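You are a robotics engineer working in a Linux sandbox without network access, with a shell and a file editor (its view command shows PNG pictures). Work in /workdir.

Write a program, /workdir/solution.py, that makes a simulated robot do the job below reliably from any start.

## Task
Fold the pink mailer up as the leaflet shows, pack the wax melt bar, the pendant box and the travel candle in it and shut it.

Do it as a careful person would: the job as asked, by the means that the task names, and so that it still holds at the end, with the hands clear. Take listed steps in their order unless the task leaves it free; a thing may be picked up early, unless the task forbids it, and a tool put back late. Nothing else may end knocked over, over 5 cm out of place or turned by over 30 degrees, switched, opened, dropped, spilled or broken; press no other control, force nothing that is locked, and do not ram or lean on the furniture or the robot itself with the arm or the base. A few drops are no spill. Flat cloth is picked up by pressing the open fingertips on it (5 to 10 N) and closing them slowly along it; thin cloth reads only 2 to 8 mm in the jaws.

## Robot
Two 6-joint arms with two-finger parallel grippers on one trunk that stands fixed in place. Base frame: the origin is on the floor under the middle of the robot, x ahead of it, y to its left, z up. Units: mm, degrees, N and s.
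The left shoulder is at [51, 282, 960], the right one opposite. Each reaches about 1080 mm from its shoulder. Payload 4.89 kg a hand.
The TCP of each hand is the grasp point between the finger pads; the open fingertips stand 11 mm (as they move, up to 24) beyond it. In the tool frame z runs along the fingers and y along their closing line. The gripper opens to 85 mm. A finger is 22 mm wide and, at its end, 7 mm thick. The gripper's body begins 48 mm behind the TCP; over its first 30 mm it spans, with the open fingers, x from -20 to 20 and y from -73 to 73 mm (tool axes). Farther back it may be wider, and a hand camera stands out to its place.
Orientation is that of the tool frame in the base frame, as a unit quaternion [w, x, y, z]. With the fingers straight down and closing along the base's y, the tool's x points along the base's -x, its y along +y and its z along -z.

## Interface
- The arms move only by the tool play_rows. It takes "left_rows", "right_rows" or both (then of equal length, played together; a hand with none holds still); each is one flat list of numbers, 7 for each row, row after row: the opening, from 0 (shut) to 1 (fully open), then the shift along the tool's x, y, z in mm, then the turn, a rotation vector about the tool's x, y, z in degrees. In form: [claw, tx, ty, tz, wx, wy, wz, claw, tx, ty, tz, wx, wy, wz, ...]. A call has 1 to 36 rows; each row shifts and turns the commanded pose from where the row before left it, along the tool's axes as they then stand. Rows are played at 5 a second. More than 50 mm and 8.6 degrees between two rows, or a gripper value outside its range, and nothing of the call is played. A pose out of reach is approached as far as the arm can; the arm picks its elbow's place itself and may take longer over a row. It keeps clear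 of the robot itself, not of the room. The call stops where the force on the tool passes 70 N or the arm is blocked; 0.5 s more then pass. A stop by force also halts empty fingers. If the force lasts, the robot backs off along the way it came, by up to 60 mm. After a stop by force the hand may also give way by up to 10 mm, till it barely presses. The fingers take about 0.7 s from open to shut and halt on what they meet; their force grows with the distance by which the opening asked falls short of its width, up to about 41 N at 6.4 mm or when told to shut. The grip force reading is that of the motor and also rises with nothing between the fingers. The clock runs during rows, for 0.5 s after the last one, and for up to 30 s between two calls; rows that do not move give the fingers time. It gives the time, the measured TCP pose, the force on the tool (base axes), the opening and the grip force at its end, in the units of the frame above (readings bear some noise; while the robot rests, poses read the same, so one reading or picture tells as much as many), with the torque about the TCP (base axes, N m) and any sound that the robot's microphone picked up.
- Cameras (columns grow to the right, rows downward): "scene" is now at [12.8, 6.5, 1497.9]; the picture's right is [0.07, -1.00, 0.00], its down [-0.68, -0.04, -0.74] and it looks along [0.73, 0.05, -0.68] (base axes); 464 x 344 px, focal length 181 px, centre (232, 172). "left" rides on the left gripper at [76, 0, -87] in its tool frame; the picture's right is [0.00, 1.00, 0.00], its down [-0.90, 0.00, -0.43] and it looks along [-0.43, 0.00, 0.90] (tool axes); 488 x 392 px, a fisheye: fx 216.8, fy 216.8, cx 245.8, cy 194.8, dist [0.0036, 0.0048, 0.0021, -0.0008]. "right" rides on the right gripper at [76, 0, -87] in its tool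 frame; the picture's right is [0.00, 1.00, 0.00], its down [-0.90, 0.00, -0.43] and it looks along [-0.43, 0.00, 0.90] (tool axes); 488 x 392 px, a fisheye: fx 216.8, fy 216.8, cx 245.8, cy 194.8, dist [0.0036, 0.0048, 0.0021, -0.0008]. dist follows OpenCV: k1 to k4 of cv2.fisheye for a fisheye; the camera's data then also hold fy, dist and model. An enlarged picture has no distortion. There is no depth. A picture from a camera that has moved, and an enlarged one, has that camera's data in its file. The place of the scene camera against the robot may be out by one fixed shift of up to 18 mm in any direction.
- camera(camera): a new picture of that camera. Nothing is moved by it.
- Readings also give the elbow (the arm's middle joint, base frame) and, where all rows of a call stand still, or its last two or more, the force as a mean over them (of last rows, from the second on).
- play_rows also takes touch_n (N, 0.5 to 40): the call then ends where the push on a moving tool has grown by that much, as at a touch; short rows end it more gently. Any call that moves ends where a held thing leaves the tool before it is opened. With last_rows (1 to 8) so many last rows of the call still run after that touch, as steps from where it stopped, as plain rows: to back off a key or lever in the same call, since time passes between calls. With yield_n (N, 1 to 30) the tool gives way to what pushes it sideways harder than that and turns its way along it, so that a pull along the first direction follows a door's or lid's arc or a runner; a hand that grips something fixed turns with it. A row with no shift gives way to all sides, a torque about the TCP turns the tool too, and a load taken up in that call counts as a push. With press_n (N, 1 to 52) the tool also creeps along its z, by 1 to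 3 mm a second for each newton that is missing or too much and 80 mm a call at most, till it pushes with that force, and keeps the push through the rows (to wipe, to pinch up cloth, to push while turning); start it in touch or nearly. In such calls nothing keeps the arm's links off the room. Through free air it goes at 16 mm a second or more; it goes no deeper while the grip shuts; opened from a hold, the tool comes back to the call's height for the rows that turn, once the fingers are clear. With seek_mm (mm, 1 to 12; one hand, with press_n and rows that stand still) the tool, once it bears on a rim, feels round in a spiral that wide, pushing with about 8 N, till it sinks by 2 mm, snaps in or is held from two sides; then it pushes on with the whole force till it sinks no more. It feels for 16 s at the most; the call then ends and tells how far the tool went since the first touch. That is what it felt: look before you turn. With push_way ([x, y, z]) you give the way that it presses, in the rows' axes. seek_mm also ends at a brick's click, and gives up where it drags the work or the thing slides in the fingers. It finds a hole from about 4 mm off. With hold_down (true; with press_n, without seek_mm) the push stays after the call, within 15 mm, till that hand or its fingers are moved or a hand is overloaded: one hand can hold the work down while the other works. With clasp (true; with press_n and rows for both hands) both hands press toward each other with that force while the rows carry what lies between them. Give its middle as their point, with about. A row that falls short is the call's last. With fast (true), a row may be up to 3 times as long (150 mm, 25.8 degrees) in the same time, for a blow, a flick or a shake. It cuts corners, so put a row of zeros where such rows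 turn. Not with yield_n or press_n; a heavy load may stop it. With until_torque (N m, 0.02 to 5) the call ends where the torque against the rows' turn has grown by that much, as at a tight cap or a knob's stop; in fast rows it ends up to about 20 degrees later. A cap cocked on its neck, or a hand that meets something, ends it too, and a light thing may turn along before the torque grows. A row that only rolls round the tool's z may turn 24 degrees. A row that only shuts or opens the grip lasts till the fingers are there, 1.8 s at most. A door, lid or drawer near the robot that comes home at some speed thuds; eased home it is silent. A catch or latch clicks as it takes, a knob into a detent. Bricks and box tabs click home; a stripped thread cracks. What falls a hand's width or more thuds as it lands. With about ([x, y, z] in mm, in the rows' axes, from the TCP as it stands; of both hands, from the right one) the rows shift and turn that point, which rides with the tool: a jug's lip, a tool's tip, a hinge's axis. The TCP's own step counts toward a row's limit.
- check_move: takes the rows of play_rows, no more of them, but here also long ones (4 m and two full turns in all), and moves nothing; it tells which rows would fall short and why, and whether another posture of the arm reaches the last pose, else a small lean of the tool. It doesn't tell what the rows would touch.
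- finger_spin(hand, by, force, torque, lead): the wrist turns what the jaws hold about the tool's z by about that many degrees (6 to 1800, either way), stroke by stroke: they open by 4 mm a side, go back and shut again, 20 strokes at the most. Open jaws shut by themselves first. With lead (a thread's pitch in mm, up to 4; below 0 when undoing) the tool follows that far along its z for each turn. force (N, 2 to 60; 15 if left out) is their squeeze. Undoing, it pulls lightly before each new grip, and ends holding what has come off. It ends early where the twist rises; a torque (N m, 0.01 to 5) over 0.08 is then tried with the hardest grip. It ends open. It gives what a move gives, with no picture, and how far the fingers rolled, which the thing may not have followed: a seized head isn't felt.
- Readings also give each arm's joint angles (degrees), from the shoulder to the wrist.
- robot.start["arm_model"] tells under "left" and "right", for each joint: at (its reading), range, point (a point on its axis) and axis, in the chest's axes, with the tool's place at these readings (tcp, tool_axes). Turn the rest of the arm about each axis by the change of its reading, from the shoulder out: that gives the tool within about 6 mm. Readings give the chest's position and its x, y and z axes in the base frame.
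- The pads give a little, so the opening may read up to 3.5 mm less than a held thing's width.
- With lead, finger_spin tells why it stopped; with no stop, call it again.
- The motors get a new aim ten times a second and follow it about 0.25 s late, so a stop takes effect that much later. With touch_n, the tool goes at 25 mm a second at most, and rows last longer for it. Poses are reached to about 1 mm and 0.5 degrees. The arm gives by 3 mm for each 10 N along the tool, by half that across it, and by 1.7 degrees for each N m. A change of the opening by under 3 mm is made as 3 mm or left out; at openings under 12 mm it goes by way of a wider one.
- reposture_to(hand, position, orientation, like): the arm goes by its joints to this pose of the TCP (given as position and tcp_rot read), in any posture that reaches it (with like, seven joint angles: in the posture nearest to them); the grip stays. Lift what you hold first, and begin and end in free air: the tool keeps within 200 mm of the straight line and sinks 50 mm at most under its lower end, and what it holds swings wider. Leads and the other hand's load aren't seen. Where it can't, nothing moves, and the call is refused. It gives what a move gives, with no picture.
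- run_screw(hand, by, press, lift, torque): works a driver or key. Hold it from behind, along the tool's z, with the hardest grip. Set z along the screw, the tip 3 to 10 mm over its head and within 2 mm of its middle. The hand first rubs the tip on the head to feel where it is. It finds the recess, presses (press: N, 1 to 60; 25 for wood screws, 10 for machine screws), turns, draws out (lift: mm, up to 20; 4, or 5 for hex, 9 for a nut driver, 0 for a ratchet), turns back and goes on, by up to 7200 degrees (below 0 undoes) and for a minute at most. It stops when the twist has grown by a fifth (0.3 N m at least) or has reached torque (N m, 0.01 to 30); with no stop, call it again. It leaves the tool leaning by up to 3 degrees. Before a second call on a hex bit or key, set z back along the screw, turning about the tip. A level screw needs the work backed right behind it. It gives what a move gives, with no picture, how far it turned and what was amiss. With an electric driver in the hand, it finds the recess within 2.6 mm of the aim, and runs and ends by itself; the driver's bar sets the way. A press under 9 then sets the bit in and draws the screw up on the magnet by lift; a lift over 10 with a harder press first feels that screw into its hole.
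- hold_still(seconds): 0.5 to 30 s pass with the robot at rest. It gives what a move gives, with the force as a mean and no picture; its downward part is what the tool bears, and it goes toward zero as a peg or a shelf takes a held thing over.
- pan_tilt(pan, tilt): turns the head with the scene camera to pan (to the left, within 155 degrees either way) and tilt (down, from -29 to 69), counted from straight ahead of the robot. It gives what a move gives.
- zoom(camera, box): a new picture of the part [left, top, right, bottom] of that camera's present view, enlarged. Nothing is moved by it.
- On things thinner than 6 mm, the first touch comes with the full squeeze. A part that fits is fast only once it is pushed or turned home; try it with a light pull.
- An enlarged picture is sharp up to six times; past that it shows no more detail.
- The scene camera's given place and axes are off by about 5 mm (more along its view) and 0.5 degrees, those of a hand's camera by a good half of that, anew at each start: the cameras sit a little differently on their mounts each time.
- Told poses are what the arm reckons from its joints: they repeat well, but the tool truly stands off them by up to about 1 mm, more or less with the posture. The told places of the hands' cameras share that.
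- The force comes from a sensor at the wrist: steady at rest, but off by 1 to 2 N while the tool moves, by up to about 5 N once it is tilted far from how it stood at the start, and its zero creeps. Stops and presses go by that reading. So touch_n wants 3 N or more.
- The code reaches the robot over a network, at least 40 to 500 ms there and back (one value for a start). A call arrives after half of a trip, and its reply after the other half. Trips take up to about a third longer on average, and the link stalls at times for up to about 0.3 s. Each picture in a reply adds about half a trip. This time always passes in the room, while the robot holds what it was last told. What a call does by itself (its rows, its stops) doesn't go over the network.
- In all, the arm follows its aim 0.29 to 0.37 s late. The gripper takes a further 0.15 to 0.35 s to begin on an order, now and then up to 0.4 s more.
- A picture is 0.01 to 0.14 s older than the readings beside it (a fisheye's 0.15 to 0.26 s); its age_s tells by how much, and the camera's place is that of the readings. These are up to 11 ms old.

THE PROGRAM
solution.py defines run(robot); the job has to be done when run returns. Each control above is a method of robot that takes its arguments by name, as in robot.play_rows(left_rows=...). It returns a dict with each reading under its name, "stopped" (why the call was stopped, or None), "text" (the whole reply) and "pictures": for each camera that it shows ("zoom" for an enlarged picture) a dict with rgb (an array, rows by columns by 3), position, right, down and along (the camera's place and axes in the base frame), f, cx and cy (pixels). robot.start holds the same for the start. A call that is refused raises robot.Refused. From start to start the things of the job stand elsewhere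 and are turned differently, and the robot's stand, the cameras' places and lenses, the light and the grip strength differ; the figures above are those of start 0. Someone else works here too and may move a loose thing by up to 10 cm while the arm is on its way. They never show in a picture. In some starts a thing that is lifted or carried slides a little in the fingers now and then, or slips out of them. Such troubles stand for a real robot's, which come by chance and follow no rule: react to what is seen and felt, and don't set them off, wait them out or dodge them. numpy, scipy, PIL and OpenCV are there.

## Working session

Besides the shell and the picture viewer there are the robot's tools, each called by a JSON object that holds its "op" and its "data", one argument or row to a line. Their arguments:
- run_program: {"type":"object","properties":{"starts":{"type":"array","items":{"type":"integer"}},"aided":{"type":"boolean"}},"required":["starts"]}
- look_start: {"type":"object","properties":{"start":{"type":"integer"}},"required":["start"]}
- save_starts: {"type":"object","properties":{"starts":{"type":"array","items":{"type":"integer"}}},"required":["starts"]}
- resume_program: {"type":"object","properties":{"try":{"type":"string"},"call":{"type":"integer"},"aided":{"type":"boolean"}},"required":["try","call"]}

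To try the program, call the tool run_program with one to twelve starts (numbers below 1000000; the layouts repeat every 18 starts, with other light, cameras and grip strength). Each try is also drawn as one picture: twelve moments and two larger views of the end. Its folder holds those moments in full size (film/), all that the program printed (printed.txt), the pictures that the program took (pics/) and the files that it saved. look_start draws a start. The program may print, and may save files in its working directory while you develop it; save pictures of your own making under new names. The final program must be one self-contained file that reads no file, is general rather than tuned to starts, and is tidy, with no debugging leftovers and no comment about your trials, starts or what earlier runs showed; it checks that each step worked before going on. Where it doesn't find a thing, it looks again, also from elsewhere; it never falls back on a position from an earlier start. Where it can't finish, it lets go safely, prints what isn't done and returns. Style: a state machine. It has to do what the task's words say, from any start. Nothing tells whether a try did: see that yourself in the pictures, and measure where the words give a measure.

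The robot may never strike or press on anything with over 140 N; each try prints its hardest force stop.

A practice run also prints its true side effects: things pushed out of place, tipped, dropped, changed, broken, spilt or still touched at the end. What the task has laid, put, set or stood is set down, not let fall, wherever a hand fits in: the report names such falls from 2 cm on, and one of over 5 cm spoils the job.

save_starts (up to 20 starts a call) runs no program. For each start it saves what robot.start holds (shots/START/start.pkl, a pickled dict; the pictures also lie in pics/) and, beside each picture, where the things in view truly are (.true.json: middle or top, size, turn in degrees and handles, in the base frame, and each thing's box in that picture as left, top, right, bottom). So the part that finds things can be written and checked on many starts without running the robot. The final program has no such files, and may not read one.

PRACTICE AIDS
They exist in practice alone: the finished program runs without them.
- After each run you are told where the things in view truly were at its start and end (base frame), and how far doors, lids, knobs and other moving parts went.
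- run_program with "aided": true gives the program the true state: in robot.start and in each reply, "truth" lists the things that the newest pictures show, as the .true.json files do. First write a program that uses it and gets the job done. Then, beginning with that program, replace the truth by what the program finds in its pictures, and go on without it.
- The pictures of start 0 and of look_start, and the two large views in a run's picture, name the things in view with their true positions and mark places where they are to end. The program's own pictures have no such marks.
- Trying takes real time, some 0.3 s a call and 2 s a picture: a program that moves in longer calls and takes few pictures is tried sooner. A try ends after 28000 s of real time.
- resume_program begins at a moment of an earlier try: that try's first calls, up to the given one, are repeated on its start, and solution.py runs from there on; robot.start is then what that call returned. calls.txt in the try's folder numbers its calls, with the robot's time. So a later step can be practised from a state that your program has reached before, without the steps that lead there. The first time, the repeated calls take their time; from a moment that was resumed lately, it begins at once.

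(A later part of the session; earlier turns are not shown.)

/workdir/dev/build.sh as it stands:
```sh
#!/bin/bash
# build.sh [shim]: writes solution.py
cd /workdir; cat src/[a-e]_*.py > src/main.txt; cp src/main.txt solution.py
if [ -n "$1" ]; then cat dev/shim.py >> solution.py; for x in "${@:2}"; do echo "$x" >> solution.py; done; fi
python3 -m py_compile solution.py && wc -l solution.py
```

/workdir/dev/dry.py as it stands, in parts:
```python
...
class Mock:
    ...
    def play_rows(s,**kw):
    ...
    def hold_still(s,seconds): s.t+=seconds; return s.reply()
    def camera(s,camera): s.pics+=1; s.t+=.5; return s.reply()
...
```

View /workdir/view/a.png

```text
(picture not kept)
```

```bash
cd /workdir; cat src/b_vision.py; cat src/c_items.py; cat dev/vv.py
```

```text
# ---------------------------------------------------------------------------------------------
# Seeing
# ---------------------------------------------------------------------------------------------

# tint: a map of the picture that is high on the thing and falls by about 1 at its outline.
# faces: gives the thing's faces, as an eye at some place in its frame sees them.
# screens: likewise gives faces whose place is unsure; they hide outline but add none.
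Looks = namedtuple("Looks", "tint faces screens", defaults=(lambda eye: [],))
PINK = np.array([1.097, 0.925, 0.978])  # the card's red, green and blue in white light


def pinkness(rgb):
    return ((rgb[..., 0] + rgb[..., 2]) / 2 - rgb[..., 1]) / 25


def yellowness(rgb):
    return 8 * (rgb[..., :2].min(-1) - rgb[..., 2]) / (rgb.max(-1) + 25)


def tealness(rgb):
    return 4 * (rgb[..., 1:].min(-1) - rgb[..., 0]) / (rgb.max(-1) + 25)


def paleness(rgb):
    """Bright and of little colour: white and tin stand out from wood, card and a dark table."""
    warmth = (rgb[..., 0] - rgb[..., 1:].mean(-1)) / (rgb[..., 0] + 25)
    return np.maximum(1.5 * np.log(rgb.min(-1) + 25) - 8 * np.abs(warmth + 0.1), 5.3)


def mailer_looks(folds):
    """Once the back wall is up, it and all that it carries may sway."""
    unsure = carried_by("back") if "back" in folds else []
    steady = [name for name in PANELS if name not in unsure]
    outsides = [panel_rim(folds, ("outer", side)) for side in (LEFT, RIGHT) if ("outer", side) in folds]
    return Looks(pinkness,
                 lambda eye: outsides + [panel_rim(folds, name, eye) for name in steady],
                 lambda eye: [panel_rim(folds, name, eye) for name in unsure])


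def pick(image, pixels):
    """The image's values at these places; NaN off the picture."""
    flat = (pixels - 0.5).astype(np.float32)
    return cv2.remap(image, flat[..., 0], flat[..., 1], cv2.INTER_LINEAR, borderValue=(np.nan,) * 4)


class View:
    """A hand camera's picture, freed of its colour cast.

    mount: the camera's error of place and turn, in its own axes."""

    def __init__(self, picture, mount, cast):
        self.lens = picture
        self.mount = mount
        self.eye = np.array(picture["position"], float)
        self.axes = np.array([picture["right"], picture["down"], picture["along"]], float)
        self.rgb = cv2.GaussianBlur(np.float32(picture["rgb"] / cast), (0, 0), 0.7)

    def project(self, points):
        rays = (points - self.eye) @ self.axes.T
        rays = rays + self.mount[:3] + np.cross(np.radians(self.mount[3:]), rays)
        across = np.hypot(rays[..., 0], rays[..., 1]) + 1e-9
        angle = np.arctan2(across, rays[..., 2])
        bent = angle * np.polyval([*self.lens["dist"][::-1], 1], angle ** 2)
        return (rays[..., :2] * (bent / across)[..., None] * [self.lens["f"], self.lens["fy"]]
                + [self.lens["cx"], self.lens["cy"]])

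    def loops(self, frame, faces):
        return [self.project(frame.to_base(face)) for face in faces]

    def colour_cast(self):
        """What is left of the cast, judged by the pink card."""
        card = np.median(self.rgb[pinkness(self.rgb) > 0.5], 0)
        return card / card.mean() / PINK

    def shows_pink(self, frame, points):
        return pick(pinkness(self.rgb), self.project(frame.to_base(points))[None])[0] > 0.5

    def from_above(self, image, frame, us, vs):
        """The image laid onto a grid in the frame's level plane."""
        grid = np.stack(np.broadcast_arrays(us[:, None], vs[None, :], 0.0), -1)
        return pick(image, self.project(frame.to_base(grid)))


def piece_middles(loops):
    """A loop's pieces run from each of its points to the next."""
    return np.vstack([(points + np.roll(points, -1, 0)) / 2 for points in loops])


def piece_normals(loops):
    """The outward normals of the pieces of these plane loops."""
    normals = []
    for points in loops:
        along = np.roll(points, -1, 0) - points
        sense = np.sign(np.sum(points[:, 0] * along[:, 1] - points[:, 1] * along[:, 0]))
        length = np.linalg.norm(along, axis=1, keepdims=True) + 1e-9
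        normals.append(sense * along[:, ::-1] * [1, -1] / length)
    return np.vstack(normals)


def common_outline(loops, screens, shape, gaps):
    """Which pieces of the loops have free room at each of the gaps outside them; their normals."""
    fine = 4
    cover = np.zeros((shape[0] * fine, shape[1] * fine), np.uint8)
    for points in loops + screens:
        cv2.fillPoly(cover, [np.int32(points * fine)], 1)
    middles, normals = piece_middles(loops), piece_normals(loops)
    free = np.ones(len(middles), bool)
    for gap in gaps:
        column, row = np.int32((middles + gap * normals) * fine).T
        free &= (column >= 0) & (row >= 0) & (column < cover.shape[1]) & (row < cover.shape[0])
        free[free] = cover[row[free], column[free]] == 0
    return free, normals[free]


def search(view, looks, top, region, cell, yaws):
    """The best match of a thing's plan outline in a region: its frame and a score up to 1.

    region: a frame at the height of the thing's foot and how far to look along its two axes."""
    frame, half_u, half_v = region
    faces = looks.faces(1e4 * Z)
    size = max(np.abs(face[:, :2]).max() for face in faces) + 4 * cell
    free, normals = common_outline([face[:, :2] + size for face in faces], [],
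                                   (int(2 * size),) * 2, (1, 2 * cell))
    every = max(1, len(normals) // 48)
    points, normals = piece_middles(faces)[free][::every, :2], normals[::every]
    margin = int(1.5 * size / cell)
    us, vs = (cell * np.arange(-n, n + 1) for n in
              (int(half_u / cell) + margin, int(half_v / cell) + margin))
    plan = view.from_above(looks.tint(view.rgb), frame.shifted(z=top), us, vs)

    def at(offset):
        row, column = margin + np.rint(offset / cell).astype(int)
        return plan[row:row + len(us) - 2 * margin, column:column + len(vs) - 2 * margin]

    best = (-1.0, None)
    for yaw in yaws:
        spin = turn(Z, yaw)[:2, :2].T
        score = sum(np.fmin(np.fmax(at(point - 2 * cell * normal) - at(point + 2 * cell * normal), 0), 1)
                    for point, normal in zip(points @ spin, normals @ spin)) / len(points)
        score = cv2.blur(score, (3, 3))
        row, column = np.unravel_index(score.argmax(), score.shape)
        if score[row, column] > best[0]:
            origin = frame.to_base([us[row + margin], vs[column + margin], 0])
            best = (float(score[row, column]), Frame(origin, frame.yaw + yaw))
    return best[1], best[0]


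def trace(view, frame, looks, reach):
    """Outline points of a thing, the edges found within reach of them, and the normals there."""
    eye = frame.to_local(view.eye)
    faces = looks.faces(eye)
    free, normals = common_outline(view.loops(frame, faces), view.loops(frame, looks.screens(eye)),
                                   view.rgb.shape, (0.7, 3))
    points = piece_middles(faces)[free]
    if not len(points):
        return points, normals, normals, 0
    pixels = view.project(frame.to_base(points))
    offsets = np.arange(-reach - 1.5, reach + 1.6, 0.25)
    profile = pick(looks.tint(view.rgb), pixels[:, None] + offsets[:, None] * normals[:, None])
    fall = np.nan_to_num(profile[:, :-12] - profile[:, 12:])
    peak = fall.argmax(1)
    found = (fall.max(1) > 0.35) & (peak > 0) & (peak < fall.shape[1] - 1)
    edges = pixels + offsets[6 + peak, None] * normals
    return points[found], edges[found], normals[found], len(points)


def align(views, frame, looks, height_play=0.0, mounts=(), reaches=(8, 5, 3, 2, 2)):
    """Fit a thing's frame to its outline in the views; gives it and the share of outline seen.

    The given mounts, which belong to these views, are fitted along with it and changed in place."""
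    # Unknowns: the frame's shift and turn, how far the outline looks grown, and the mounts.
    play = np.array([50, 50, height_play, 20, 0.5] + [3, 3, 5, 0.3, 0.3, 0.3] * len(mounts))
    amounts = np.zeros(len(play))

    def apply(values):
        for mount, own in zip(mounts, (values * play)[5:].reshape(-1, 6)):
            mount[:] = own
        return Frame(frame.origin + values[:3] * play[:3], frame.yaw + values[3] * play[3])

    def misses(values):
        moved = apply(values)
        return values[4] * play[4] + np.concatenate([
            np.sum((view.project(moved.to_base(points)) - edges) * normals, 1)
            for view, (points, edges, normals, _) in zip(views, traces)])

    for reach in reaches:
        traces = [trace(view, apply(amounts), looks, reach) for view in views]
        for _ in range(3):
            miss = misses(amounts)
            slope = np.column_stack([(misses(amounts + nudge) - miss) / 1e-3
                                     for nudge in 1e-3 * np.eye(len(play))])
            weighted = slope.T / (1 + (3 * miss / reach) ** 2)
            amounts -= np.linalg.solve(weighted @ slope + np.eye(len(play)), weighted @ miss + amounts)
    share = np.sum(np.abs(misses(amounts)) < 1.5) / max(1, sum(count for *_, count in traces))
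    return apply(amounts), share


def fold_angle(view, frame, folds, name):
    """The angle at which the rims of a panel and of those on it fit the picture best; its score."""
    tint = pinkness(view.rgb) * np.sqrt(100 / (view.rgb.mean(-1) + 10))  # makes up for shade
    eye = frame.to_local(view.eye)

    def score(angle):
        loops = view.loops(frame, [panel_rim({**folds, name: angle}, other, eye)
                                   for other in carried_by(name)])
        middles, normals = piece_middles(loops)[:, None], piece_normals(loops)[:, None]
        profile = pick(tint, middles + np.array([-2, -1, 1, 2])[:, None] * normals)
        fall = np.nan_to_num(profile[:, :2].max(1) - profile[:, 2:].min(1))
        return fall.clip(0, 1).mean() - 0.5 * (profile.max(1) < 0.3).mean()

    angles = steps(0 if PANELS[name].parent == "floor" else -44, 130, 2)
    scores = [score(angle) for angle in angles]
    return angles[np.argmax(scores)], max(scores)


def find_table_edge(view, height):
    """A frame on the table's front edge and the strength of the step in colour there.

    The edge is a straight step that has the table's own colour behind it."""
    us, vs = np.arange(-300.0, 13), np.arange(-300.0, 301, 3)
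    shade = np.log(view.rgb + 10)
    image = np.dstack([4 * shade - 3 * shade.mean(-1, keepdims=True), pinkness(view.rgb)])
    best = (-1.0, None)
    for yaw in steps(-15, 15, 0.25):
        frame = Frame([*view.eye[:2], height], yaw)
        plan = view.from_above(image, frame, us, vs)
        colour, bare = plan[..., :3], plan[..., 3] < 0.5
        like_table = np.linalg.norm(colour - np.median(colour[-20:][bare[-20:]], 0), axis=-1) < 0.6
        bare = bare[:-7] & bare[4:-3]
        step = (colour[4:-3] - colour[:-7]).clip(-0.5, 0.5)
        step[~(bare & like_table[7:])] = 0
        strength = np.linalg.norm(step.sum(1), axis=1) / np.maximum(bare.sum(1), len(vs) / 2)
        if strength.max() > best[0]:
            best = (strength.max(), frame.shifted(u=us[2 + strength.argmax()]))
    return best[1], best[0]


# marks: a tint, the place along the thing's top where it must show, and its least value there.
# end: the side of the mailer that the thing is pushed to; 0 is the middle.
# held_at: the fingertips' height over its foot. They find no room between the candle's neighbours.
Item = namedtuple("Item", "name length width height looks marks end held_at")


def solid_looks(tint, outlines, heights):
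    faces = [loop(outline, height, 2.0) for outline in outlines for height in heights]
    return Looks(tint, lambda eye: faces)


BAR_ENDS = [rectangle(15, 42, -21.5, 21.5), rectangle(-42, -15, -21.5, 21.5)]  # beside its label
BAR = Item("wax melt bar", 84, 43, 16, solid_looks(yellowness, BAR_ENDS, (0, 16)),
           [(yellowness, -31, 1.2), (paleness, 0, 5.9), (yellowness, 31, 1.2)], RIGHT, 0.8)
PENDANT = Item("pendant box", 68, 46, 16, solid_looks(tealness, [rectangle(-34, 34, -23, 23)], (0, 16)),
               [(tealness, -22, 0.3), (tealness, 22, 0.3)], LEFT, 0.8)
CANDLE = Item("travel candle", 51, 51, 17, solid_looks(paleness, [arc(0, 0, 25.5, 0, 350, 36)], (17,)),
              [(paleness, -10, 5.9), (paleness, 10, 5.9)], 0, 6.0)
ITEMS = (BAR, PENDANT, CANDLE)


def spot(view, item, region, least_share=0.4):
    """The frame at a thing's foot, if the thing shows in this region of the view."""
    yaws = [0] if item.length == item.width else steps(-90, 84, 6)
    place, score = search(view, item.looks, item.height, region, 2.5, yaws)
    place, share = align([view], place, item.looks, 0.5, reaches=(6, 4, 3, 2))
    top, patch = place.shifted(z=item.height), steps(-6, 6, 2)
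    marked = all(np.median(view.from_above(tint(view.rgb), top, u + patch, 2 * patch)) > least
                 for tint, u, least in item.marks)
    found = score > 0.5 and share > least_share and marked
    return place.at_height(region[0].origin[2]) if found else None


import sys,pickle,cv2,numpy as np,glob
sys.path.insert(0,'/workdir')
exec(open('/workdir/src/a_geometry.py').read()+open('/workdir/src/b_vision.py').read()+open('/workdir/src/c_items.py').read()+open('/workdir/src/d_arm.py').read()+open('/workdir/src/e_job.py').read())
np.set_printoptions(precision=1,suppress=True,linewidth=200)
SH = {'left front ear':('front ear',1),'right front ear':('front ear',-1),'left back ear':('back ear',1),'right back ear':('back ear',-1),'front wall':'front','back wall':'back','left outer wall':('outer',1),'right outer wall':('outer',-1),'left wall top':('top',1),'right wall top':('top',-1),'left inner wall':('inner',1),'right inner wall':('inner',-1),'lid':'lid','left lid wing':('wing',1),'right lid wing':('wing',-1),'tuck flap':'tuck'}
def load(p):
    d=pickle.load(open(p,'rb')); pic=dict(d['pic']); pic['rgb']=cv2.imdecode(pic['rgb'],1); d['raw']=pic['rgb']
    d['view']=View(pic,np.array(d['mounts'][d['cam']=='right'])); d['frame']=Frame(*d['box']) if d['box'] else None
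    m=d['T'].get('pink mailer'); d['true']=Frame([*m['centre'][:2],740],m['yaw']+90) if m else None
    d['tfolds']={v:d['T'][k]['now'] for k,v in SH.items() if k in d['T']}; d['path']=p
    return d
def canvas(d,sc=2): return cv2.resize(d['raw'][...,::-1],None,fx=sc,fy=sc,interpolation=cv2.INTER_CUBIC).copy()
def dots(im,px,col,sc=2):
    for x,y in px*sc:
        if 0<=x<im.shape[1] and 0<=y<im.shape[0]: im[int(y),int(x)]=col
def grid(ims,cols,path='/workdir/view/a.png'):
    H=max(i.shape[0] for i in ims); W=max(i.shape[1] for i in ims); rows=(len(ims)+cols-1)//cols
    out=np.zeros((rows*H,cols*W,3),np.uint8)
    for k,i in enumerate(ims): out[k//cols*H:k//cols*H+i.shape[0],k%cols*W:k%cols*W+i.shape[1]]=i
    cv2.imwrite(path,out)
def label(im,t): cv2.putText(im,t,(4,16),0,0.5,(0,255,0),1); return im
```

```bash
cd /workdir; python3 - <<'E'
from PIL import Image, ImageDraw
import numpy as np
names=['002_left','005_left','007_left','009_left','012_right','014_left','023_left','032_left','037_right','044_left','062_right','074_left']
out=Image.new('RGB',(4*366,3*294))
for k,n in enumerate(names):
    im=Image.open(f'runs/070_start3233/pics/{n}.png'); a=np.array(im.convert('RGB'))
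    print(n,a.mean((0,1)).round(),'sat',(a>=253).mean((0,1)).round(2))
    t=im.resize((366,294)); ImageDraw.Draw(t).text((3,3),n,fill=(0,255,0)); out.paste(t,((k%4)*366,(k//4)*294))
out.save('view/a.png')
E
cat runs/070_start3233/pics/007_left.json
```

```text
002_left [117. 108. 100.] sat [0.09 0.02 0.01]
005_left [138. 129. 124.] sat [0.21 0.07 0.06]
007_left [147. 140. 135.] sat [0.27 0.17 0.19]
009_left [142. 132. 128.] sat [0.24 0.06 0.06]
012_right [132. 126. 114.] sat [0.1  0.05 0.03]
014_left [135. 128. 127.] sat [0.26 0.06 0.1 ]
023_left [137. 124. 121.] sat [0.22 0.03 0.01]
032_left [141. 134. 129.] sat [0.25 0.15 0.19]
037_right [134. 128. 116.] sat [0.11 0.06 0.04]
044_left [143. 135. 130.] sat [0.25 0.15 0.18]
062_right [137. 132. 120.] sat [0.13 0.1  0.06]
074_left [142. 134. 129.] sat [0.25 0.14 0.18]
{"position": [684.3, 52.9, 1043.1], "right": [-0.1009, 0.9949, 0.0003], "down": [0.8989, 0.0911, 0.4287], "along": [0.4264, 0.0435, -0.9035], "f": 216.8, "cx": 245.8, "cy": 194.8, "fy": 216.8, "dist": [0.0036, 0.0048, 0.0021, -0.0008], "model": "fisheye", "age_s": 0.226}
```

View /workdir/view/a.png

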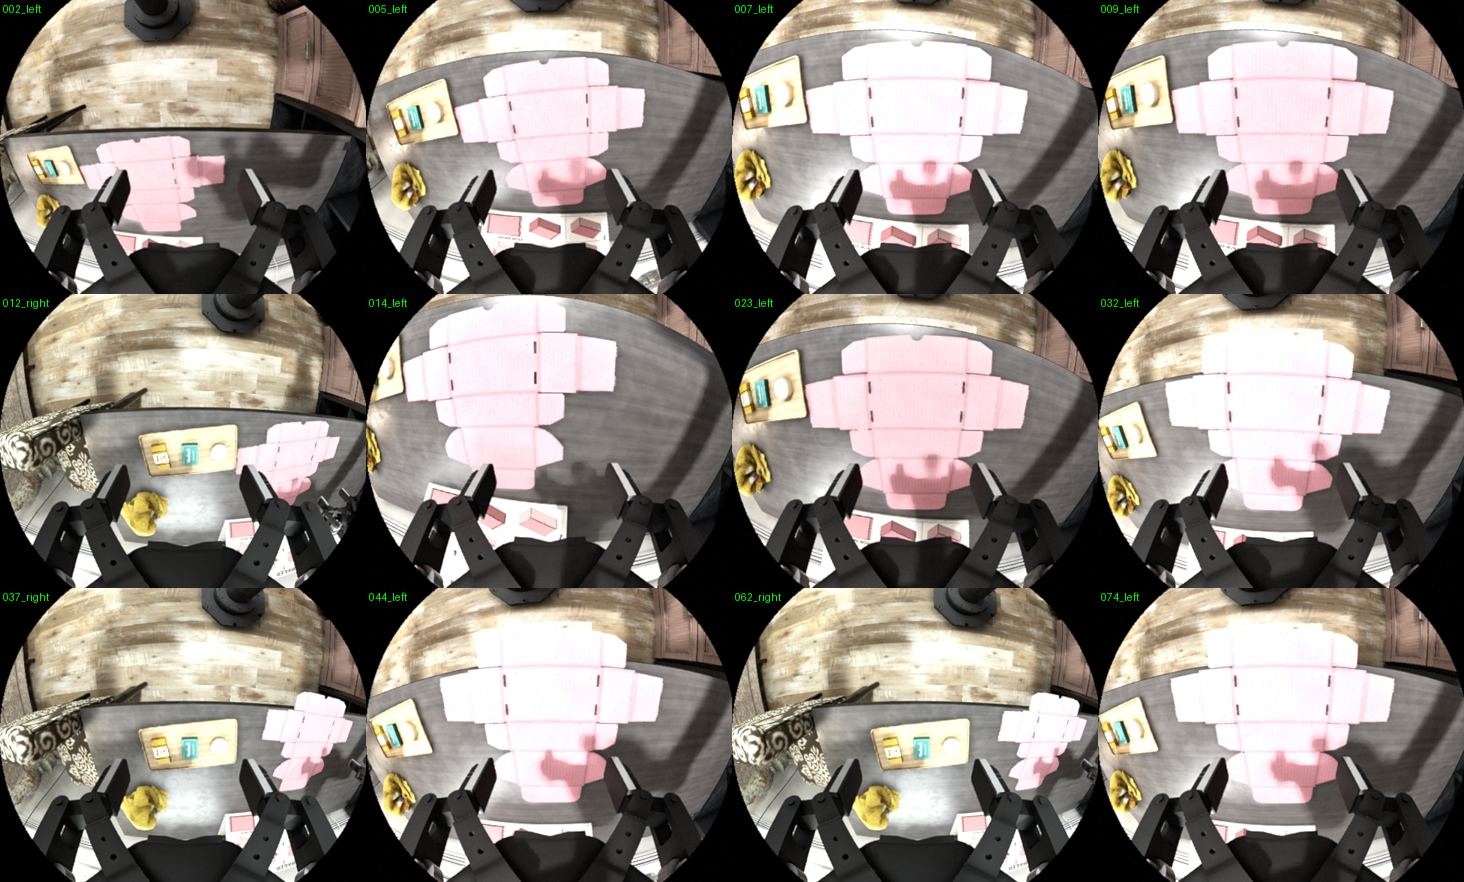

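```bash
cd /workdir; cat > solution.py <<'E'
import numpy as np
def run(robot):
    def shot(tag):
        r=robot.camera(camera='left'); a=r['pictures']['left']['rgb']
        print(tag, r.get('clock'), a.mean((0,1)).round(1), 'white', (a.min(-1)>=245).mean().round(3), 'card', np.median(a[100:160,200:290].reshape(-1,3),0), 'table', np.median(a[200:230,390:420].reshape(-1,3),0))
    for i in range(5): shot('quick')
    for s in (1,1,2,4,8):
        robot.hold_still(seconds=s); shot(f'wait {s}')
    robot.play_rows(left_rows=[1,0,40,0,0,0,0]*6+[1,0,0,0,0,0,0]*2)
    for i in range(3): shot('aside')
    robot.play_rows(left_rows=[1,0,-40,0,0,0,0]*6+[1,0,0,0,0,0,0]*2)
    robot.hold_still(seconds=6)
    for i in range(3): shot('back after 6 s')
E
```

```text
(no output)
```

{"op": "resume_program", "data": {
  "try": "070_start3233",
  "call": 25
}}

```text
start 3233: the program ran to its end; ended at 73 s after 24 calls; force stops 0; side effects: none; picture: runs/071_start3233/film.png
truly, at the start (base frame, mm): pink mailer middle [747.0, 59.0, 741.0], turned -85.0 degrees; wax melt bar middle [742.0, -408.0, 752.0], turned -170.0 degrees; pink mailer inside top [751.0, 60.0, 743.0], turned -85.0 degrees; pendant box middle [732.0, -324.0, 752.0], turned -177.0 degrees; travel candle middle [723.0, -240.0, 752.0], turned -167.0 degrees; pink mailer left front ear middle [650.0, 165.0, 741.0], turned to -0.0 degrees (shut 90.0, open 0.0); pink mailer front wall middle [660.0, 51.0, 741.0], turned to 0.0 degrees (shut 90.0, open 0.0); pink mailer left outer wall middle [735.0, 186.0, 741.0], turned to -0.0 degrees (shut 90.0, open 0.0); pink mailer left wall top middle [732.0, 224.0, 741.0], turned to 0.0 degrees (shut 90.0, open 0.0); order tray middle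 [732.0, -324.0, 745.0], turned -173.0 degrees; pink mailer left inner wall middle [728.0, 260.0, 741.0], turned to 0.0 degrees (shut 90.0, open 0.0); pink mailer right front ear middle [672.0, -62.0, 741.0], turned to -0.0 degrees (shut 90.0, open 0.0); pink mailer left back ear middle [823.0, 181.0, 741.0], turned to 0.0 degrees (shut 90.0, open 0.0); pink mailer right inner wall middle [766.0, -141.0, 741.0], turned to 0.0 degrees (shut 90.0, open 0.0); pink mailer back wall middle [835.0, 68.0, 741.0], turned to -0.0 degrees (shut 90.0, open 0.0)
truly, at the end (base frame, mm): pink mailer middle [671.0, 137.0, 742.0], turned -92.0 degrees; wax melt bar middle [742.0, -408.0, 752.0], turned -170.0 degrees; pink mailer inside top [675.0, 137.0, 743.0], turned -92.0 degrees; pendant box middle [732.0, -324.0, 752.0], turned -177.0 degrees; travel candle middle [723.0, -240.0, 752.0], turned -167.0 degrees; pink mailer back wall middle [759.0, 133.0, 742.0], turned to -0.0 degrees (shut 90.0, open 0.0); pink mailer front wall middle [584.0, 141.0, 742.0], turned to 0.0 degrees (shut 90.0, open 0.0); pink mailer left outer wall middle [677.0, 265.0, 742.0], turned to 0.0 degrees (shut 90.0, open 0.0); pink mailer left back ear middle [763.0, 247.0, 742.0], turned to 0.0 degrees (shut 90.0, open 0.0); pink mailer left front ear middle [590.0, 255.0, 742.0], turned to 0.0 degrees (shut 90.0, open 0.0); pink mailer right outer wall middle [666.0, 10.0, 742.0], turned to 0.0 degrees (shut 90.0, open 0.0); pink mailer right back ear middle [753.0, 20.0, 742.0], turned to 0.0 degrees (shut 90.0, open 0.0); pink mailer left wall top middle [678.0, 302.0, 742.0], turned to -0.0 degrees (shut 90.0, open 0.0); pink mailer right front ear middle [580.0, 27.0, 742.0], turned to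 0.0 degrees (shut 90.0, open 0.0); pink mailer lid middle [846.0, 130.0, 741.0], turned to 0.0 degrees (shut 90.0, open 0.0); pink mailer right wall top middle [664.0, -28.0, 742.0], turned to 0.0 degrees (shut 90.0, open 0.0)
truly, parts that move: pink mailer left front ear turns from 90 (shut) to 0 (open) degrees: -0 at the start, -0 to -0 on the way, 0 at the end; pink mailer front wall turns from 90 (shut) to 0 (open) degrees: 0 at the start, 0 to 0 on the way, 0 at the end; pink mailer left outer wall turns from 90 (shut) to 0 (open) degrees: -0 at the start, -0 to -0 on the way, 0 at the end; pink mailer left wall top turns from 90 (shut) to 0 (open) degrees: 0 at the start, 0 to 0 on the way, -0 at the end; pink mailer left inner wall turns from 90 (shut) to 0 (open) degrees: 0 at the start, 0 to 0 on the way, -0 at the end; pink mailer right front ear turns from 90 (shut) to 0 (open) degrees: -0 at the start, -0 to -0 on the way, 0 at the end; pink mailer left back ear turns from 90 (shut) to 0 (open) degrees: 0 at the start, 0 to 0 on the way, 0 at the end; pink mailer right inner wall turns from 90 (shut) to 0 (open) degrees: 0 at the start, 0 to 0 on the way, 0 at the end
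quick None [140.6 132.8 127.7] white 0.186 card [255. 250. 254.] table [119. 113. 109.]
quick None [142.5 135.3 129.8] white 0.215 card [255. 254. 255.] table [121. 115. 111.]
quick None [131.3 118.5 114.3] white 0.013 card [255. 222. 229.] table [104.  99.  95.]
quick None [138.1 129.  124.4] white 0.1 card [255. 242. 250.] table [114. 108. 105.]
quick None [133.9 122.5 118.2] white 0.029 card [255. 229. 237.] table [108. 102.  99.]
wait 1 None [133.7 122.1 117.8] white 0.027 card [255. 229. 236.] table [108. 102.  99.]
wait 1 None [134.5 123.4 119. ] white 0.034 card [255. 231. 239.] table [108.5 103.  100. ]
wait 2 None [141.8 134.4 129. ] white 0.207 card [255. 253. 255.] table [120. 113. 110.]
wait 4 None [137.3 127.7 123.2] white 0.075 card [255. 240. 247.] table [113. 107. 103.]
wait 8 None [133.7 122.3 117.9] white 0.028 card [255. 229. 237.] table [108. 102.  99.]
aside None [118.2 111.3 107.6] white 0.063 card [133. 130. 128.] table [54. 50. 47.]
aside None [117.4 110.3 106.6] white 0.051 card [132. 129. 127.] table [53. 49. 46.]
aside None [117.6 110.6 106.9] white 0.055 card [133. 129. 128.] table [53.5 49.  46.5]
back after 6 s None [138.5 129.7 125. ] white 0.117 card [255. 244. 251.] table [115. 109. 105.]
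back after 6 s None [136.9 127.2 122.7] white 0.066 card [255. 239. 246.] table [112. 106. 102.]
back after 6 s None [142.5 135.4 129.8] white 0.215 card [255. 254. 255.] table [122. 116. 112.]
```

```bash
cd /workdir; dev/build.sh
```

```text
1458 solution.py
```

```bash
cd /workdir; ls shots | wc -l; ls shots | tr '\n' ' '; ls shots/$(ls shots | head -1) shots/$(ls shots | head -1)/pics; for d in runs/0[567]*; do echo -n "$(basename $d):$(ls $d/pics 2>/dev/null | wc -l):$(ls $d | grep -c '^v.*pkl') "; done
```

```text
18
0 1 10 11 12 13 14 15 16 17 2 3 4 5 6 7 8 9 shots/0:
pics
start.pkl

shots/0/pics:
000_left.json
000_left.png
000_left.true.json
000_right.json
000_right.png
000_right.true.json
000_scene.json
000_scene.png
000_scene.true.json
050_start1008:0:0 050_start1027:0:0 050_start1046:0:0 050_start1065:0:0 050_start1084:0:0 050_start1103:0:0 050_start1122:0:0 050_start1141:0:0 050_start1160:0:0 051_start1179:0:0 051_start1198:0:0 051_start1217:0:0 051_start1236:0:0 051_start1255:0:0 051_start1274:0:0 051_start1293:0:0 051_start1312:0:0 051_start1331:0:0 052_start1179:0:24 053_start1179:0:8 054_start1179:0:8 055_start2007:0:0 055_start2026:0:0 055_start2045:0:0 055_start2064:0:0 055_start2083:0:0 055_start2102:0:0 055_start2121:0:0 055_start2140:0:0 055_start2159:0:0 055_start2178:0:0 056_start2121:2:0 057_start2121:2:0 058_start2121:0:0 059_start2121:10:4 060_start2121:8:4 061_start2121:8:4 062_start2121:4:2 063_start2121:2:0 064_start2121:2:0 065_start2121:2:1 066_start2121:4:1 067_start2121:4:1 068_start2064:86:40 068_start2121:92:43 068_start3001:88:41 068_start3004:100:47 068_start3009:86:40 068_start3011:88:41 068_start3014:86:40 068_start3016:88:41 069_start3016:6:2 070_start3100:88:0 070_start3119:90:0 070_start3138:88:0 070_start3157:94:0 070_start3176:104:0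 070_start3195:86:0 070_start3214:90:0 070_start3233:54:0 070_start3252:86:0 070_start3271:94:0 071_start3233:32:0 
```

{"op": "save_starts", "data": {
  "starts": [4000,4001,4002,4003,4004,4005,4006,4007,4008,4009,4010,4011,4012,4013,4014,4015,4016,4017,4018,4019]
}}

```text
shots/4000: start.pkl, pics/000_scene.true.json, pics/000_right.true.json, pics/000_left.true.json
shots/4001: start.pkl, pics/000_scene.true.json, pics/000_right.true.json, pics/000_left.true.json
shots/4002: start.pkl, pics/000_scene.true.json, pics/000_right.true.json, pics/000_left.true.json
shots/4003: start.pkl, pics/000_scene.true.json, pics/000_right.true.json, pics/000_left.true.json
shots/4004: start.pkl, pics/000_scene.true.json, pics/000_right.true.json, pics/000_left.true.json
shots/4005: start.pkl, pics/000_scene.true.json, pics/000_right.true.json, pics/000_left.true.json
shots/4006: start.pkl, pics/000_scene.true.json, pics/000_right.true.json, pics/000_left.true.json
shots/4007: start.pkl, pics/000_scene.true.json, pics/000_right.true.json, pics/000_left.true.json
shots/4008: start.pkl, pics/000_scene.true.json, pics/000_right.true.json, pics/000_left.true.json
shots/4009: start.pkl, pics/000_scene.true.json, pics/000_right.true.json, pics/000_left.true.json
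shots/4010: start.pkl, pics/000_scene.true.json, pics/000_right.true.json, pics/000_left.true.json
shots/4011: start.pkl, pics/000_scene.true.json, pics/000_right.true.json, pics/000_left.true.json
shots/4012: start.pkl, pics/000_scene.true.json, pics/000_right.true.json, pics/000_left.true.json
shots/4013: start.pkl, pics/000_scene.true.json, pics/000_right.true.json, pics/000_left.true.json
shots/4014: start.pkl, pics/000_scene.true.json, pics/000_right.true.json, pics/000_left.true.json
shots/4015: start.pkl, pics/000_scene.true.json, pics/000_right.true.json, pics/000_left.true.json
shots/4016: start.pkl, pics/000_scene.true.json, pics/000_right.true.json, pics/000_left.true.json
shots/4017: start.pkl, pics/000_scene.true.json, pics/000_right.true.json, pics/000_left.true.json
shots/4018: start.pkl, pics/000_scene.true.json, pics/000_right.true.json, pics/000_left.true.json
shots/4019: start.pkl, pics/000_scene.true.json, pics/000_right.true.json, pics/000_left.true.json
```

{"op": "save_starts", "data": {
  "starts": [4020,4021,4022,4023,4024,4025,4026,4027,4028,4029,4030,4031,4032,4033,4034,4035,4036,4037,4038,4039]
}}

```text
shots/4020: start.pkl, pics/000_scene.true.json, pics/000_right.true.json, pics/000_left.true.json
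shots/4021: start.pkl, pics/000_scene.true.json, pics/000_right.true.json, pics/000_left.true.json
shots/4022: start.pkl, pics/000_scene.true.json, pics/000_right.true.json, pics/000_left.true.json
shots/4023: start.pkl, pics/000_scene.true.json, pics/000_right.true.json, pics/000_left.true.json
shots/4024: start.pkl, pics/000_scene.true.json, pics/000_right.true.json, pics/000_left.true.json
shots/4025: start.pkl, pics/000_scene.true.json, pics/000_right.true.json, pics/000_left.true.json
shots/4026: start.pkl, pics/000_scene.true.json, pics/000_right.true.json, pics/000_left.true.json
shots/4027: start.pkl, pics/000_scene.true.json, pics/000_right.true.json, pics/000_left.true.json
shots/4028: start.pkl, pics/000_scene.true.json, pics/000_right.true.json, pics/000_left.true.json
shots/4029: start.pkl, pics/000_scene.true.json, pics/000_right.true.json, pics/000_left.true.json
shots/4030: start.pkl, pics/000_scene.true.json, pics/000_right.true.json, pics/000_left.true.json
shots/4031: start.pkl, pics/000_scene.true.json, pics/000_right.true.json, pics/000_left.true.json
shots/4032: start.pkl, pics/000_scene.true.json, pics/000_right.true.json, pics/000_left.true.json
shots/4033: start.pkl, pics/000_scene.true.json, pics/000_right.true.json, pics/000_left.true.json
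shots/4034: start.pkl, pics/000_scene.true.json, pics/000_right.true.json, pics/000_left.true.json
shots/4035: start.pkl, pics/000_scene.true.json, pics/000_right.true.json, pics/000_left.true.json
shots/4036: start.pkl, pics/000_scene.true.json, pics/000_right.true.json, pics/000_left.true.json
shots/4037: start.pkl, pics/000_scene.true.json, pics/000_right.true.json, pics/000_left.true.json
shots/4038: start.pkl, pics/000_scene.true.json, pics/000_right.true.json, pics/000_left.true.json
shots/4039: start.pkl, pics/000_scene.true.json, pics/000_right.true.json, pics/000_left.true.json
```

{"op": "save_starts", "data": {
  "starts": [4040,4041,4042,4043,4044,4045,4046,4047,4048,4049,4050,4051,4052,4053,4054,4055,4056,4057,4058,4059]
}}

```text
shots/4040: start.pkl, pics/000_scene.true.json, pics/000_right.true.json, pics/000_left.true.json
shots/4041: start.pkl, pics/000_scene.true.json, pics/000_right.true.json, pics/000_left.true.json
shots/4042: start.pkl, pics/000_scene.true.json, pics/000_right.true.json, pics/000_left.true.json
shots/4043: start.pkl, pics/000_scene.true.json, pics/000_right.true.json, pics/000_left.true.json
shots/4044: start.pkl, pics/000_scene.true.json, pics/000_right.true.json, pics/000_left.true.json
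shots/4045: start.pkl, pics/000_scene.true.json, pics/000_right.true.json, pics/000_left.true.json
shots/4046: start.pkl, pics/000_scene.true.json, pics/000_right.true.json, pics/000_left.true.json
shots/4047: start.pkl, pics/000_scene.true.json, pics/000_right.true.json, pics/000_left.true.json
shots/4048: start.pkl, pics/000_scene.true.json, pics/000_right.true.json, pics/000_left.true.json
shots/4049: start.pkl, pics/000_scene.true.json, pics/000_right.true.json, pics/000_left.true.json
shots/4050: start.pkl, pics/000_scene.true.json, pics/000_right.true.json, pics/000_left.true.json
shots/4051: start.pkl, pics/000_scene.true.json, pics/000_right.true.json, pics/000_left.true.json
shots/4052: start.pkl, pics/000_scene.true.json, pics/000_right.true.json, pics/000_left.true.json
shots/4053: start.pkl, pics/000_scene.true.json, pics/000_right.true.json, pics/000_left.true.json
shots/4054: start.pkl, pics/000_scene.true.json, pics/000_right.true.json, pics/000_left.true.json
shots/4055: start.pkl, pics/000_scene.true.json, pics/000_right.true.json, pics/000_left.true.json
shots/4056: start.pkl, pics/000_scene.true.json, pics/000_right.true.json, pics/000_left.true.json
shots/4057: start.pkl, pics/000_scene.true.json, pics/000_right.true.json, pics/000_left.true.json
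shots/4058: start.pkl, pics/000_scene.true.json, pics/000_right.true.json, pics/000_left.true.json
shots/4059: start.pkl, pics/000_scene.true.json, pics/000_right.true.json, pics/000_left.true.json
```

{"op": "save_starts", "data": {
  "starts": [4060,4061,4062,4063,4064,4065,4066,4067,4068,4069,4070,4071,4072,4073,4074,4075,4076,4077,4078,4079]
}}

```text
shots/4060: start.pkl, pics/000_scene.true.json, pics/000_right.true.json, pics/000_left.true.json
shots/4061: start.pkl, pics/000_scene.true.json, pics/000_right.true.json, pics/000_left.true.json
shots/4062: start.pkl, pics/000_scene.true.json, pics/000_right.true.json, pics/000_left.true.json
shots/4063: start.pkl, pics/000_scene.true.json, pics/000_right.true.json, pics/000_left.true.json
shots/4064: start.pkl, pics/000_scene.true.json, pics/000_right.true.json, pics/000_left.true.json
shots/4065: start.pkl, pics/000_scene.true.json, pics/000_right.true.json, pics/000_left.true.json
shots/4066: start.pkl, pics/000_scene.true.json, pics/000_right.true.json, pics/000_left.true.json
shots/4067: start.pkl, pics/000_scene.true.json, pics/000_right.true.json, pics/000_left.true.json
shots/4068: start.pkl, pics/000_scene.true.json, pics/000_right.true.json, pics/000_left.true.json
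shots/4069: start.pkl, pics/000_scene.true.json, pics/000_right.true.json, pics/000_left.true.json
shots/4070: start.pkl, pics/000_scene.true.json, pics/000_right.true.json, pics/000_left.true.json
shots/4071: start.pkl, pics/000_scene.true.json, pics/000_right.true.json, pics/000_left.true.json
shots/4072: start.pkl, pics/000_scene.true.json, pics/000_right.true.json, pics/000_left.true.json
shots/4073: start.pkl, pics/000_scene.true.json, pics/000_right.true.json, pics/000_left.true.json
shots/4074: start.pkl, pics/000_scene.true.json, pics/000_right.true.json, pics/000_left.true.json
shots/4075: start.pkl, pics/000_scene.true.json, pics/000_right.true.json, pics/000_left.true.json
shots/4076: start.pkl, pics/000_scene.true.json, pics/000_right.true.json, pics/000_left.true.json
shots/4077: start.pkl, pics/000_scene.true.json, pics/000_right.true.json, pics/000_left.true.json
shots/4078: start.pkl, pics/000_scene.true.json, pics/000_right.true.json, pics/000_left.true.json
shots/4079: start.pkl, pics/000_scene.true.json, pics/000_right.true.json, pics/000_left.true.json
```

{"op": "save_starts", "data": {
  "starts": [4080,4081,4082,4083,4084,4085,4086,4087,4088,4089,4090,4091,4092,4093,4094,4095,4096,4097,4098,4099]
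}}

```text
shots/4080: start.pkl, pics/000_scene.true.json, pics/000_right.true.json, pics/000_left.true.json
shots/4081: start.pkl, pics/000_scene.true.json, pics/000_right.true.json, pics/000_left.true.json
shots/4082: start.pkl, pics/000_scene.true.json, pics/000_right.true.json, pics/000_left.true.json
shots/4083: start.pkl, pics/000_scene.true.json, pics/000_right.true.json, pics/000_left.true.json
shots/4084: start.pkl, pics/000_scene.true.json, pics/000_right.true.json, pics/000_left.true.json
shots/4085: start.pkl, pics/000_scene.true.json, pics/000_right.true.json, pics/000_left.true.json
shots/4086: start.pkl, pics/000_scene.true.json, pics/000_right.true.json, pics/000_left.true.json
shots/4087: start.pkl, pics/000_scene.true.json, pics/000_right.true.json, pics/000_left.true.json
shots/4088: start.pkl, pics/000_scene.true.json, pics/000_right.true.json, pics/000_left.true.json
shots/4089: start.pkl, pics/000_scene.true.json, pics/000_right.true.json, pics/000_left.true.json
shots/4090: start.pkl, pics/000_scene.true.json, pics/000_right.true.json, pics/000_left.true.json
shots/4091: start.pkl, pics/000_scene.true.json, pics/000_right.true.json, pics/000_left.true.json
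shots/4092: start.pkl, pics/000_scene.true.json, pics/000_right.true.json, pics/000_left.true.json
shots/4093: start.pkl, pics/000_scene.true.json, pics/000_right.true.json, pics/000_left.true.json
shots/4094: start.pkl, pics/000_scene.true.json, pics/000_right.true.json, pics/000_left.true.json
shots/4095: start.pkl, pics/000_scene.true.json, pics/000_right.true.json, pics/000_left.true.json
shots/4096: start.pkl, pics/000_scene.true.json, pics/000_right.true.json, pics/000_left.true.json
shots/4097: start.pkl, pics/000_scene.true.json, pics/000_right.true.json, pics/000_left.true.json
shots/4098: start.pkl, pics/000_scene.true.json, pics/000_right.true.json, pics/000_left.true.json
shots/4099: start.pkl, pics/000_scene.true.json, pics/000_right.true.json, pics/000_left.true.json
```

{"op": "save_starts", "data": {
  "starts": [4100,4101,4102,4103,4104,4105,4106,4107,4108,4109,4110,4111,4112,4113,4114,4115,4116,4117,4118,4119]
}}

```text
shots/4100: start.pkl, pics/000_scene.true.json, pics/000_right.true.json, pics/000_left.true.json
shots/4101: start.pkl, pics/000_scene.true.json, pics/000_right.true.json, pics/000_left.true.json
shots/4102: start.pkl, pics/000_scene.true.json, pics/000_right.true.json, pics/000_left.true.json
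shots/4103: start.pkl, pics/000_scene.true.json, pics/000_right.true.json, pics/000_left.true.json
shots/4104: start.pkl, pics/000_scene.true.json, pics/000_right.true.json, pics/000_left.true.json
shots/4105: start.pkl, pics/000_scene.true.json, pics/000_right.true.json, pics/000_left.true.json
shots/4106: start.pkl, pics/000_scene.true.json, pics/000_right.true.json, pics/000_left.true.json
shots/4107: start.pkl, pics/000_scene.true.json, pics/000_right.true.json, pics/000_left.true.json
shots/4108: start.pkl, pics/000_scene.true.json, pics/000_right.true.json, pics/000_left.true.json
shots/4109: start.pkl, pics/000_scene.true.json, pics/000_right.true.json, pics/000_left.true.json
shots/4110: start.pkl, pics/000_scene.true.json, pics/000_right.true.json, pics/000_left.true.json
shots/4111: start.pkl, pics/000_scene.true.json, pics/000_right.true.json, pics/000_left.true.json
shots/4112: start.pkl, pics/000_scene.true.json, pics/000_right.true.json, pics/000_left.true.json
shots/4113: start.pkl, pics/000_scene.true.json, pics/000_right.true.json, pics/000_left.true.json
shots/4114: start.pkl, pics/000_scene.true.json, pics/000_right.true.json, pics/000_left.true.json
shots/4115: start.pkl, pics/000_scene.true.json, pics/000_right.true.json, pics/000_left.true.json
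shots/4116: start.pkl, pics/000_scene.true.json, pics/000_right.true.json, pics/000_left.true.json
shots/4117: start.pkl, pics/000_scene.true.json, pics/000_right.true.json, pics/000_left.true.json
shots/4118: start.pkl, pics/000_scene.true.json, pics/000_right.true.json, pics/000_left.true.json
shots/4119: start.pkl, pics/000_scene.true.json, pics/000_right.true.json, pics/000_left.true.json
```

{"op": "save_starts", "data": {
  "starts": [4120,4121,4122,4123,4124,4125,4126,4127,4128,4129,4130,4131,4132,4133,4134,4135,4136,4137,4138,4139]
}}

```text
shots/4120: start.pkl, pics/000_scene.true.json, pics/000_right.true.json, pics/000_left.true.json
shots/4121: start.pkl, pics/000_scene.true.json, pics/000_right.true.json, pics/000_left.true.json
shots/4122: start.pkl, pics/000_scene.true.json, pics/000_right.true.json, pics/000_left.true.json
shots/4123: start.pkl, pics/000_scene.true.json, pics/000_right.true.json, pics/000_left.true.json
shots/4124: start.pkl, pics/000_scene.true.json, pics/000_right.true.json, pics/000_left.true.json
shots/4125: start.pkl, pics/000_scene.true.json, pics/000_right.true.json, pics/000_left.true.json
shots/4126: start.pkl, pics/000_scene.true.json, pics/000_right.true.json, pics/000_left.true.json
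shots/4127: start.pkl, pics/000_scene.true.json, pics/000_right.true.json, pics/000_left.true.json
shots/4128: start.pkl, pics/000_scene.true.json, pics/000_right.true.json, pics/000_left.true.json
shots/4129: start.pkl, pics/000_scene.true.json, pics/000_right.true.json, pics/000_left.true.json
shots/4130: start.pkl, pics/000_scene.true.json, pics/000_right.true.json, pics/000_left.true.json
shots/4131: start.pkl, pics/000_scene.true.json, pics/000_right.true.json, pics/000_left.true.json
shots/4132: start.pkl, pics/000_scene.true.json, pics/000_right.true.json, pics/000_left.true.json
shots/4133: start.pkl, pics/000_scene.true.json, pics/000_right.true.json, pics/000_left.true.json
shots/4134: start.pkl, pics/000_scene.true.json, pics/000_right.true.json, pics/000_left.true.json
shots/4135: start.pkl, pics/000_scene.true.json, pics/000_right.true.json, pics/000_left.true.json
shots/4136: start.pkl, pics/000_scene.true.json, pics/000_right.true.json, pics/000_left.true.json
shots/4137: start.pkl, pics/000_scene.true.json, pics/000_right.true.json, pics/000_left.true.json
shots/4138: start.pkl, pics/000_scene.true.json, pics/000_right.true.json, pics/000_left.true.json
shots/4139: start.pkl, pics/000_scene.true.json, pics/000_right.true.json, pics/000_left.true.json
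```

{"op": "save_starts", "data": {
  "starts": [4140,4141,4142,4143,4144,4145,4146,4147,4148,4149,4150,4151,4152,4153,4154,4155,4156,4157,4158,4159]
}}

```text
shots/4140: start.pkl, pics/000_scene.true.json, pics/000_right.true.json, pics/000_left.true.json
shots/4141: start.pkl, pics/000_scene.true.json, pics/000_right.true.json, pics/000_left.true.json
shots/4142: start.pkl, pics/000_scene.true.json, pics/000_right.true.json, pics/000_left.true.json
shots/4143: start.pkl, pics/000_scene.true.json, pics/000_right.true.json, pics/000_left.true.json
shots/4144: start.pkl, pics/000_scene.true.json, pics/000_right.true.json, pics/000_left.true.json
shots/4145: start.pkl, pics/000_scene.true.json, pics/000_right.true.json, pics/000_left.true.json
shots/4146: start.pkl, pics/000_scene.true.json, pics/000_right.true.json, pics/000_left.true.json
shots/4147: start.pkl, pics/000_scene.true.json, pics/000_right.true.json, pics/000_left.true.json
shots/4148: start.pkl, pics/000_scene.true.json, pics/000_right.true.json, pics/000_left.true.json
shots/4149: start.pkl, pics/000_scene.true.json, pics/000_right.true.json, pics/000_left.true.json
shots/4150: start.pkl, pics/000_scene.true.json, pics/000_right.true.json, pics/000_left.true.json
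shots/4151: start.pkl, pics/000_scene.true.json, pics/000_right.true.json, pics/000_left.true.json
shots/4152: start.pkl, pics/000_scene.true.json, pics/000_right.true.json, pics/000_left.true.json
shots/4153: start.pkl, pics/000_scene.true.json, pics/000_right.true.json, pics/000_left.true.json
shots/4154: start.pkl, pics/000_scene.true.json, pics/000_right.true.json, pics/000_left.true.json
shots/4155: start.pkl, pics/000_scene.true.json, pics/000_right.true.json, pics/000_left.true.json
shots/4156: start.pkl, pics/000_scene.true.json, pics/000_right.true.json, pics/000_left.true.json
shots/4157: start.pkl, pics/000_scene.true.json, pics/000_right.true.json, pics/000_left.true.json
shots/4158: start.pkl, pics/000_scene.true.json, pics/000_right.true.json, pics/000_left.true.json
shots/4159: start.pkl, pics/000_scene.true.json, pics/000_right.true.json, pics/000_left.true.json
```

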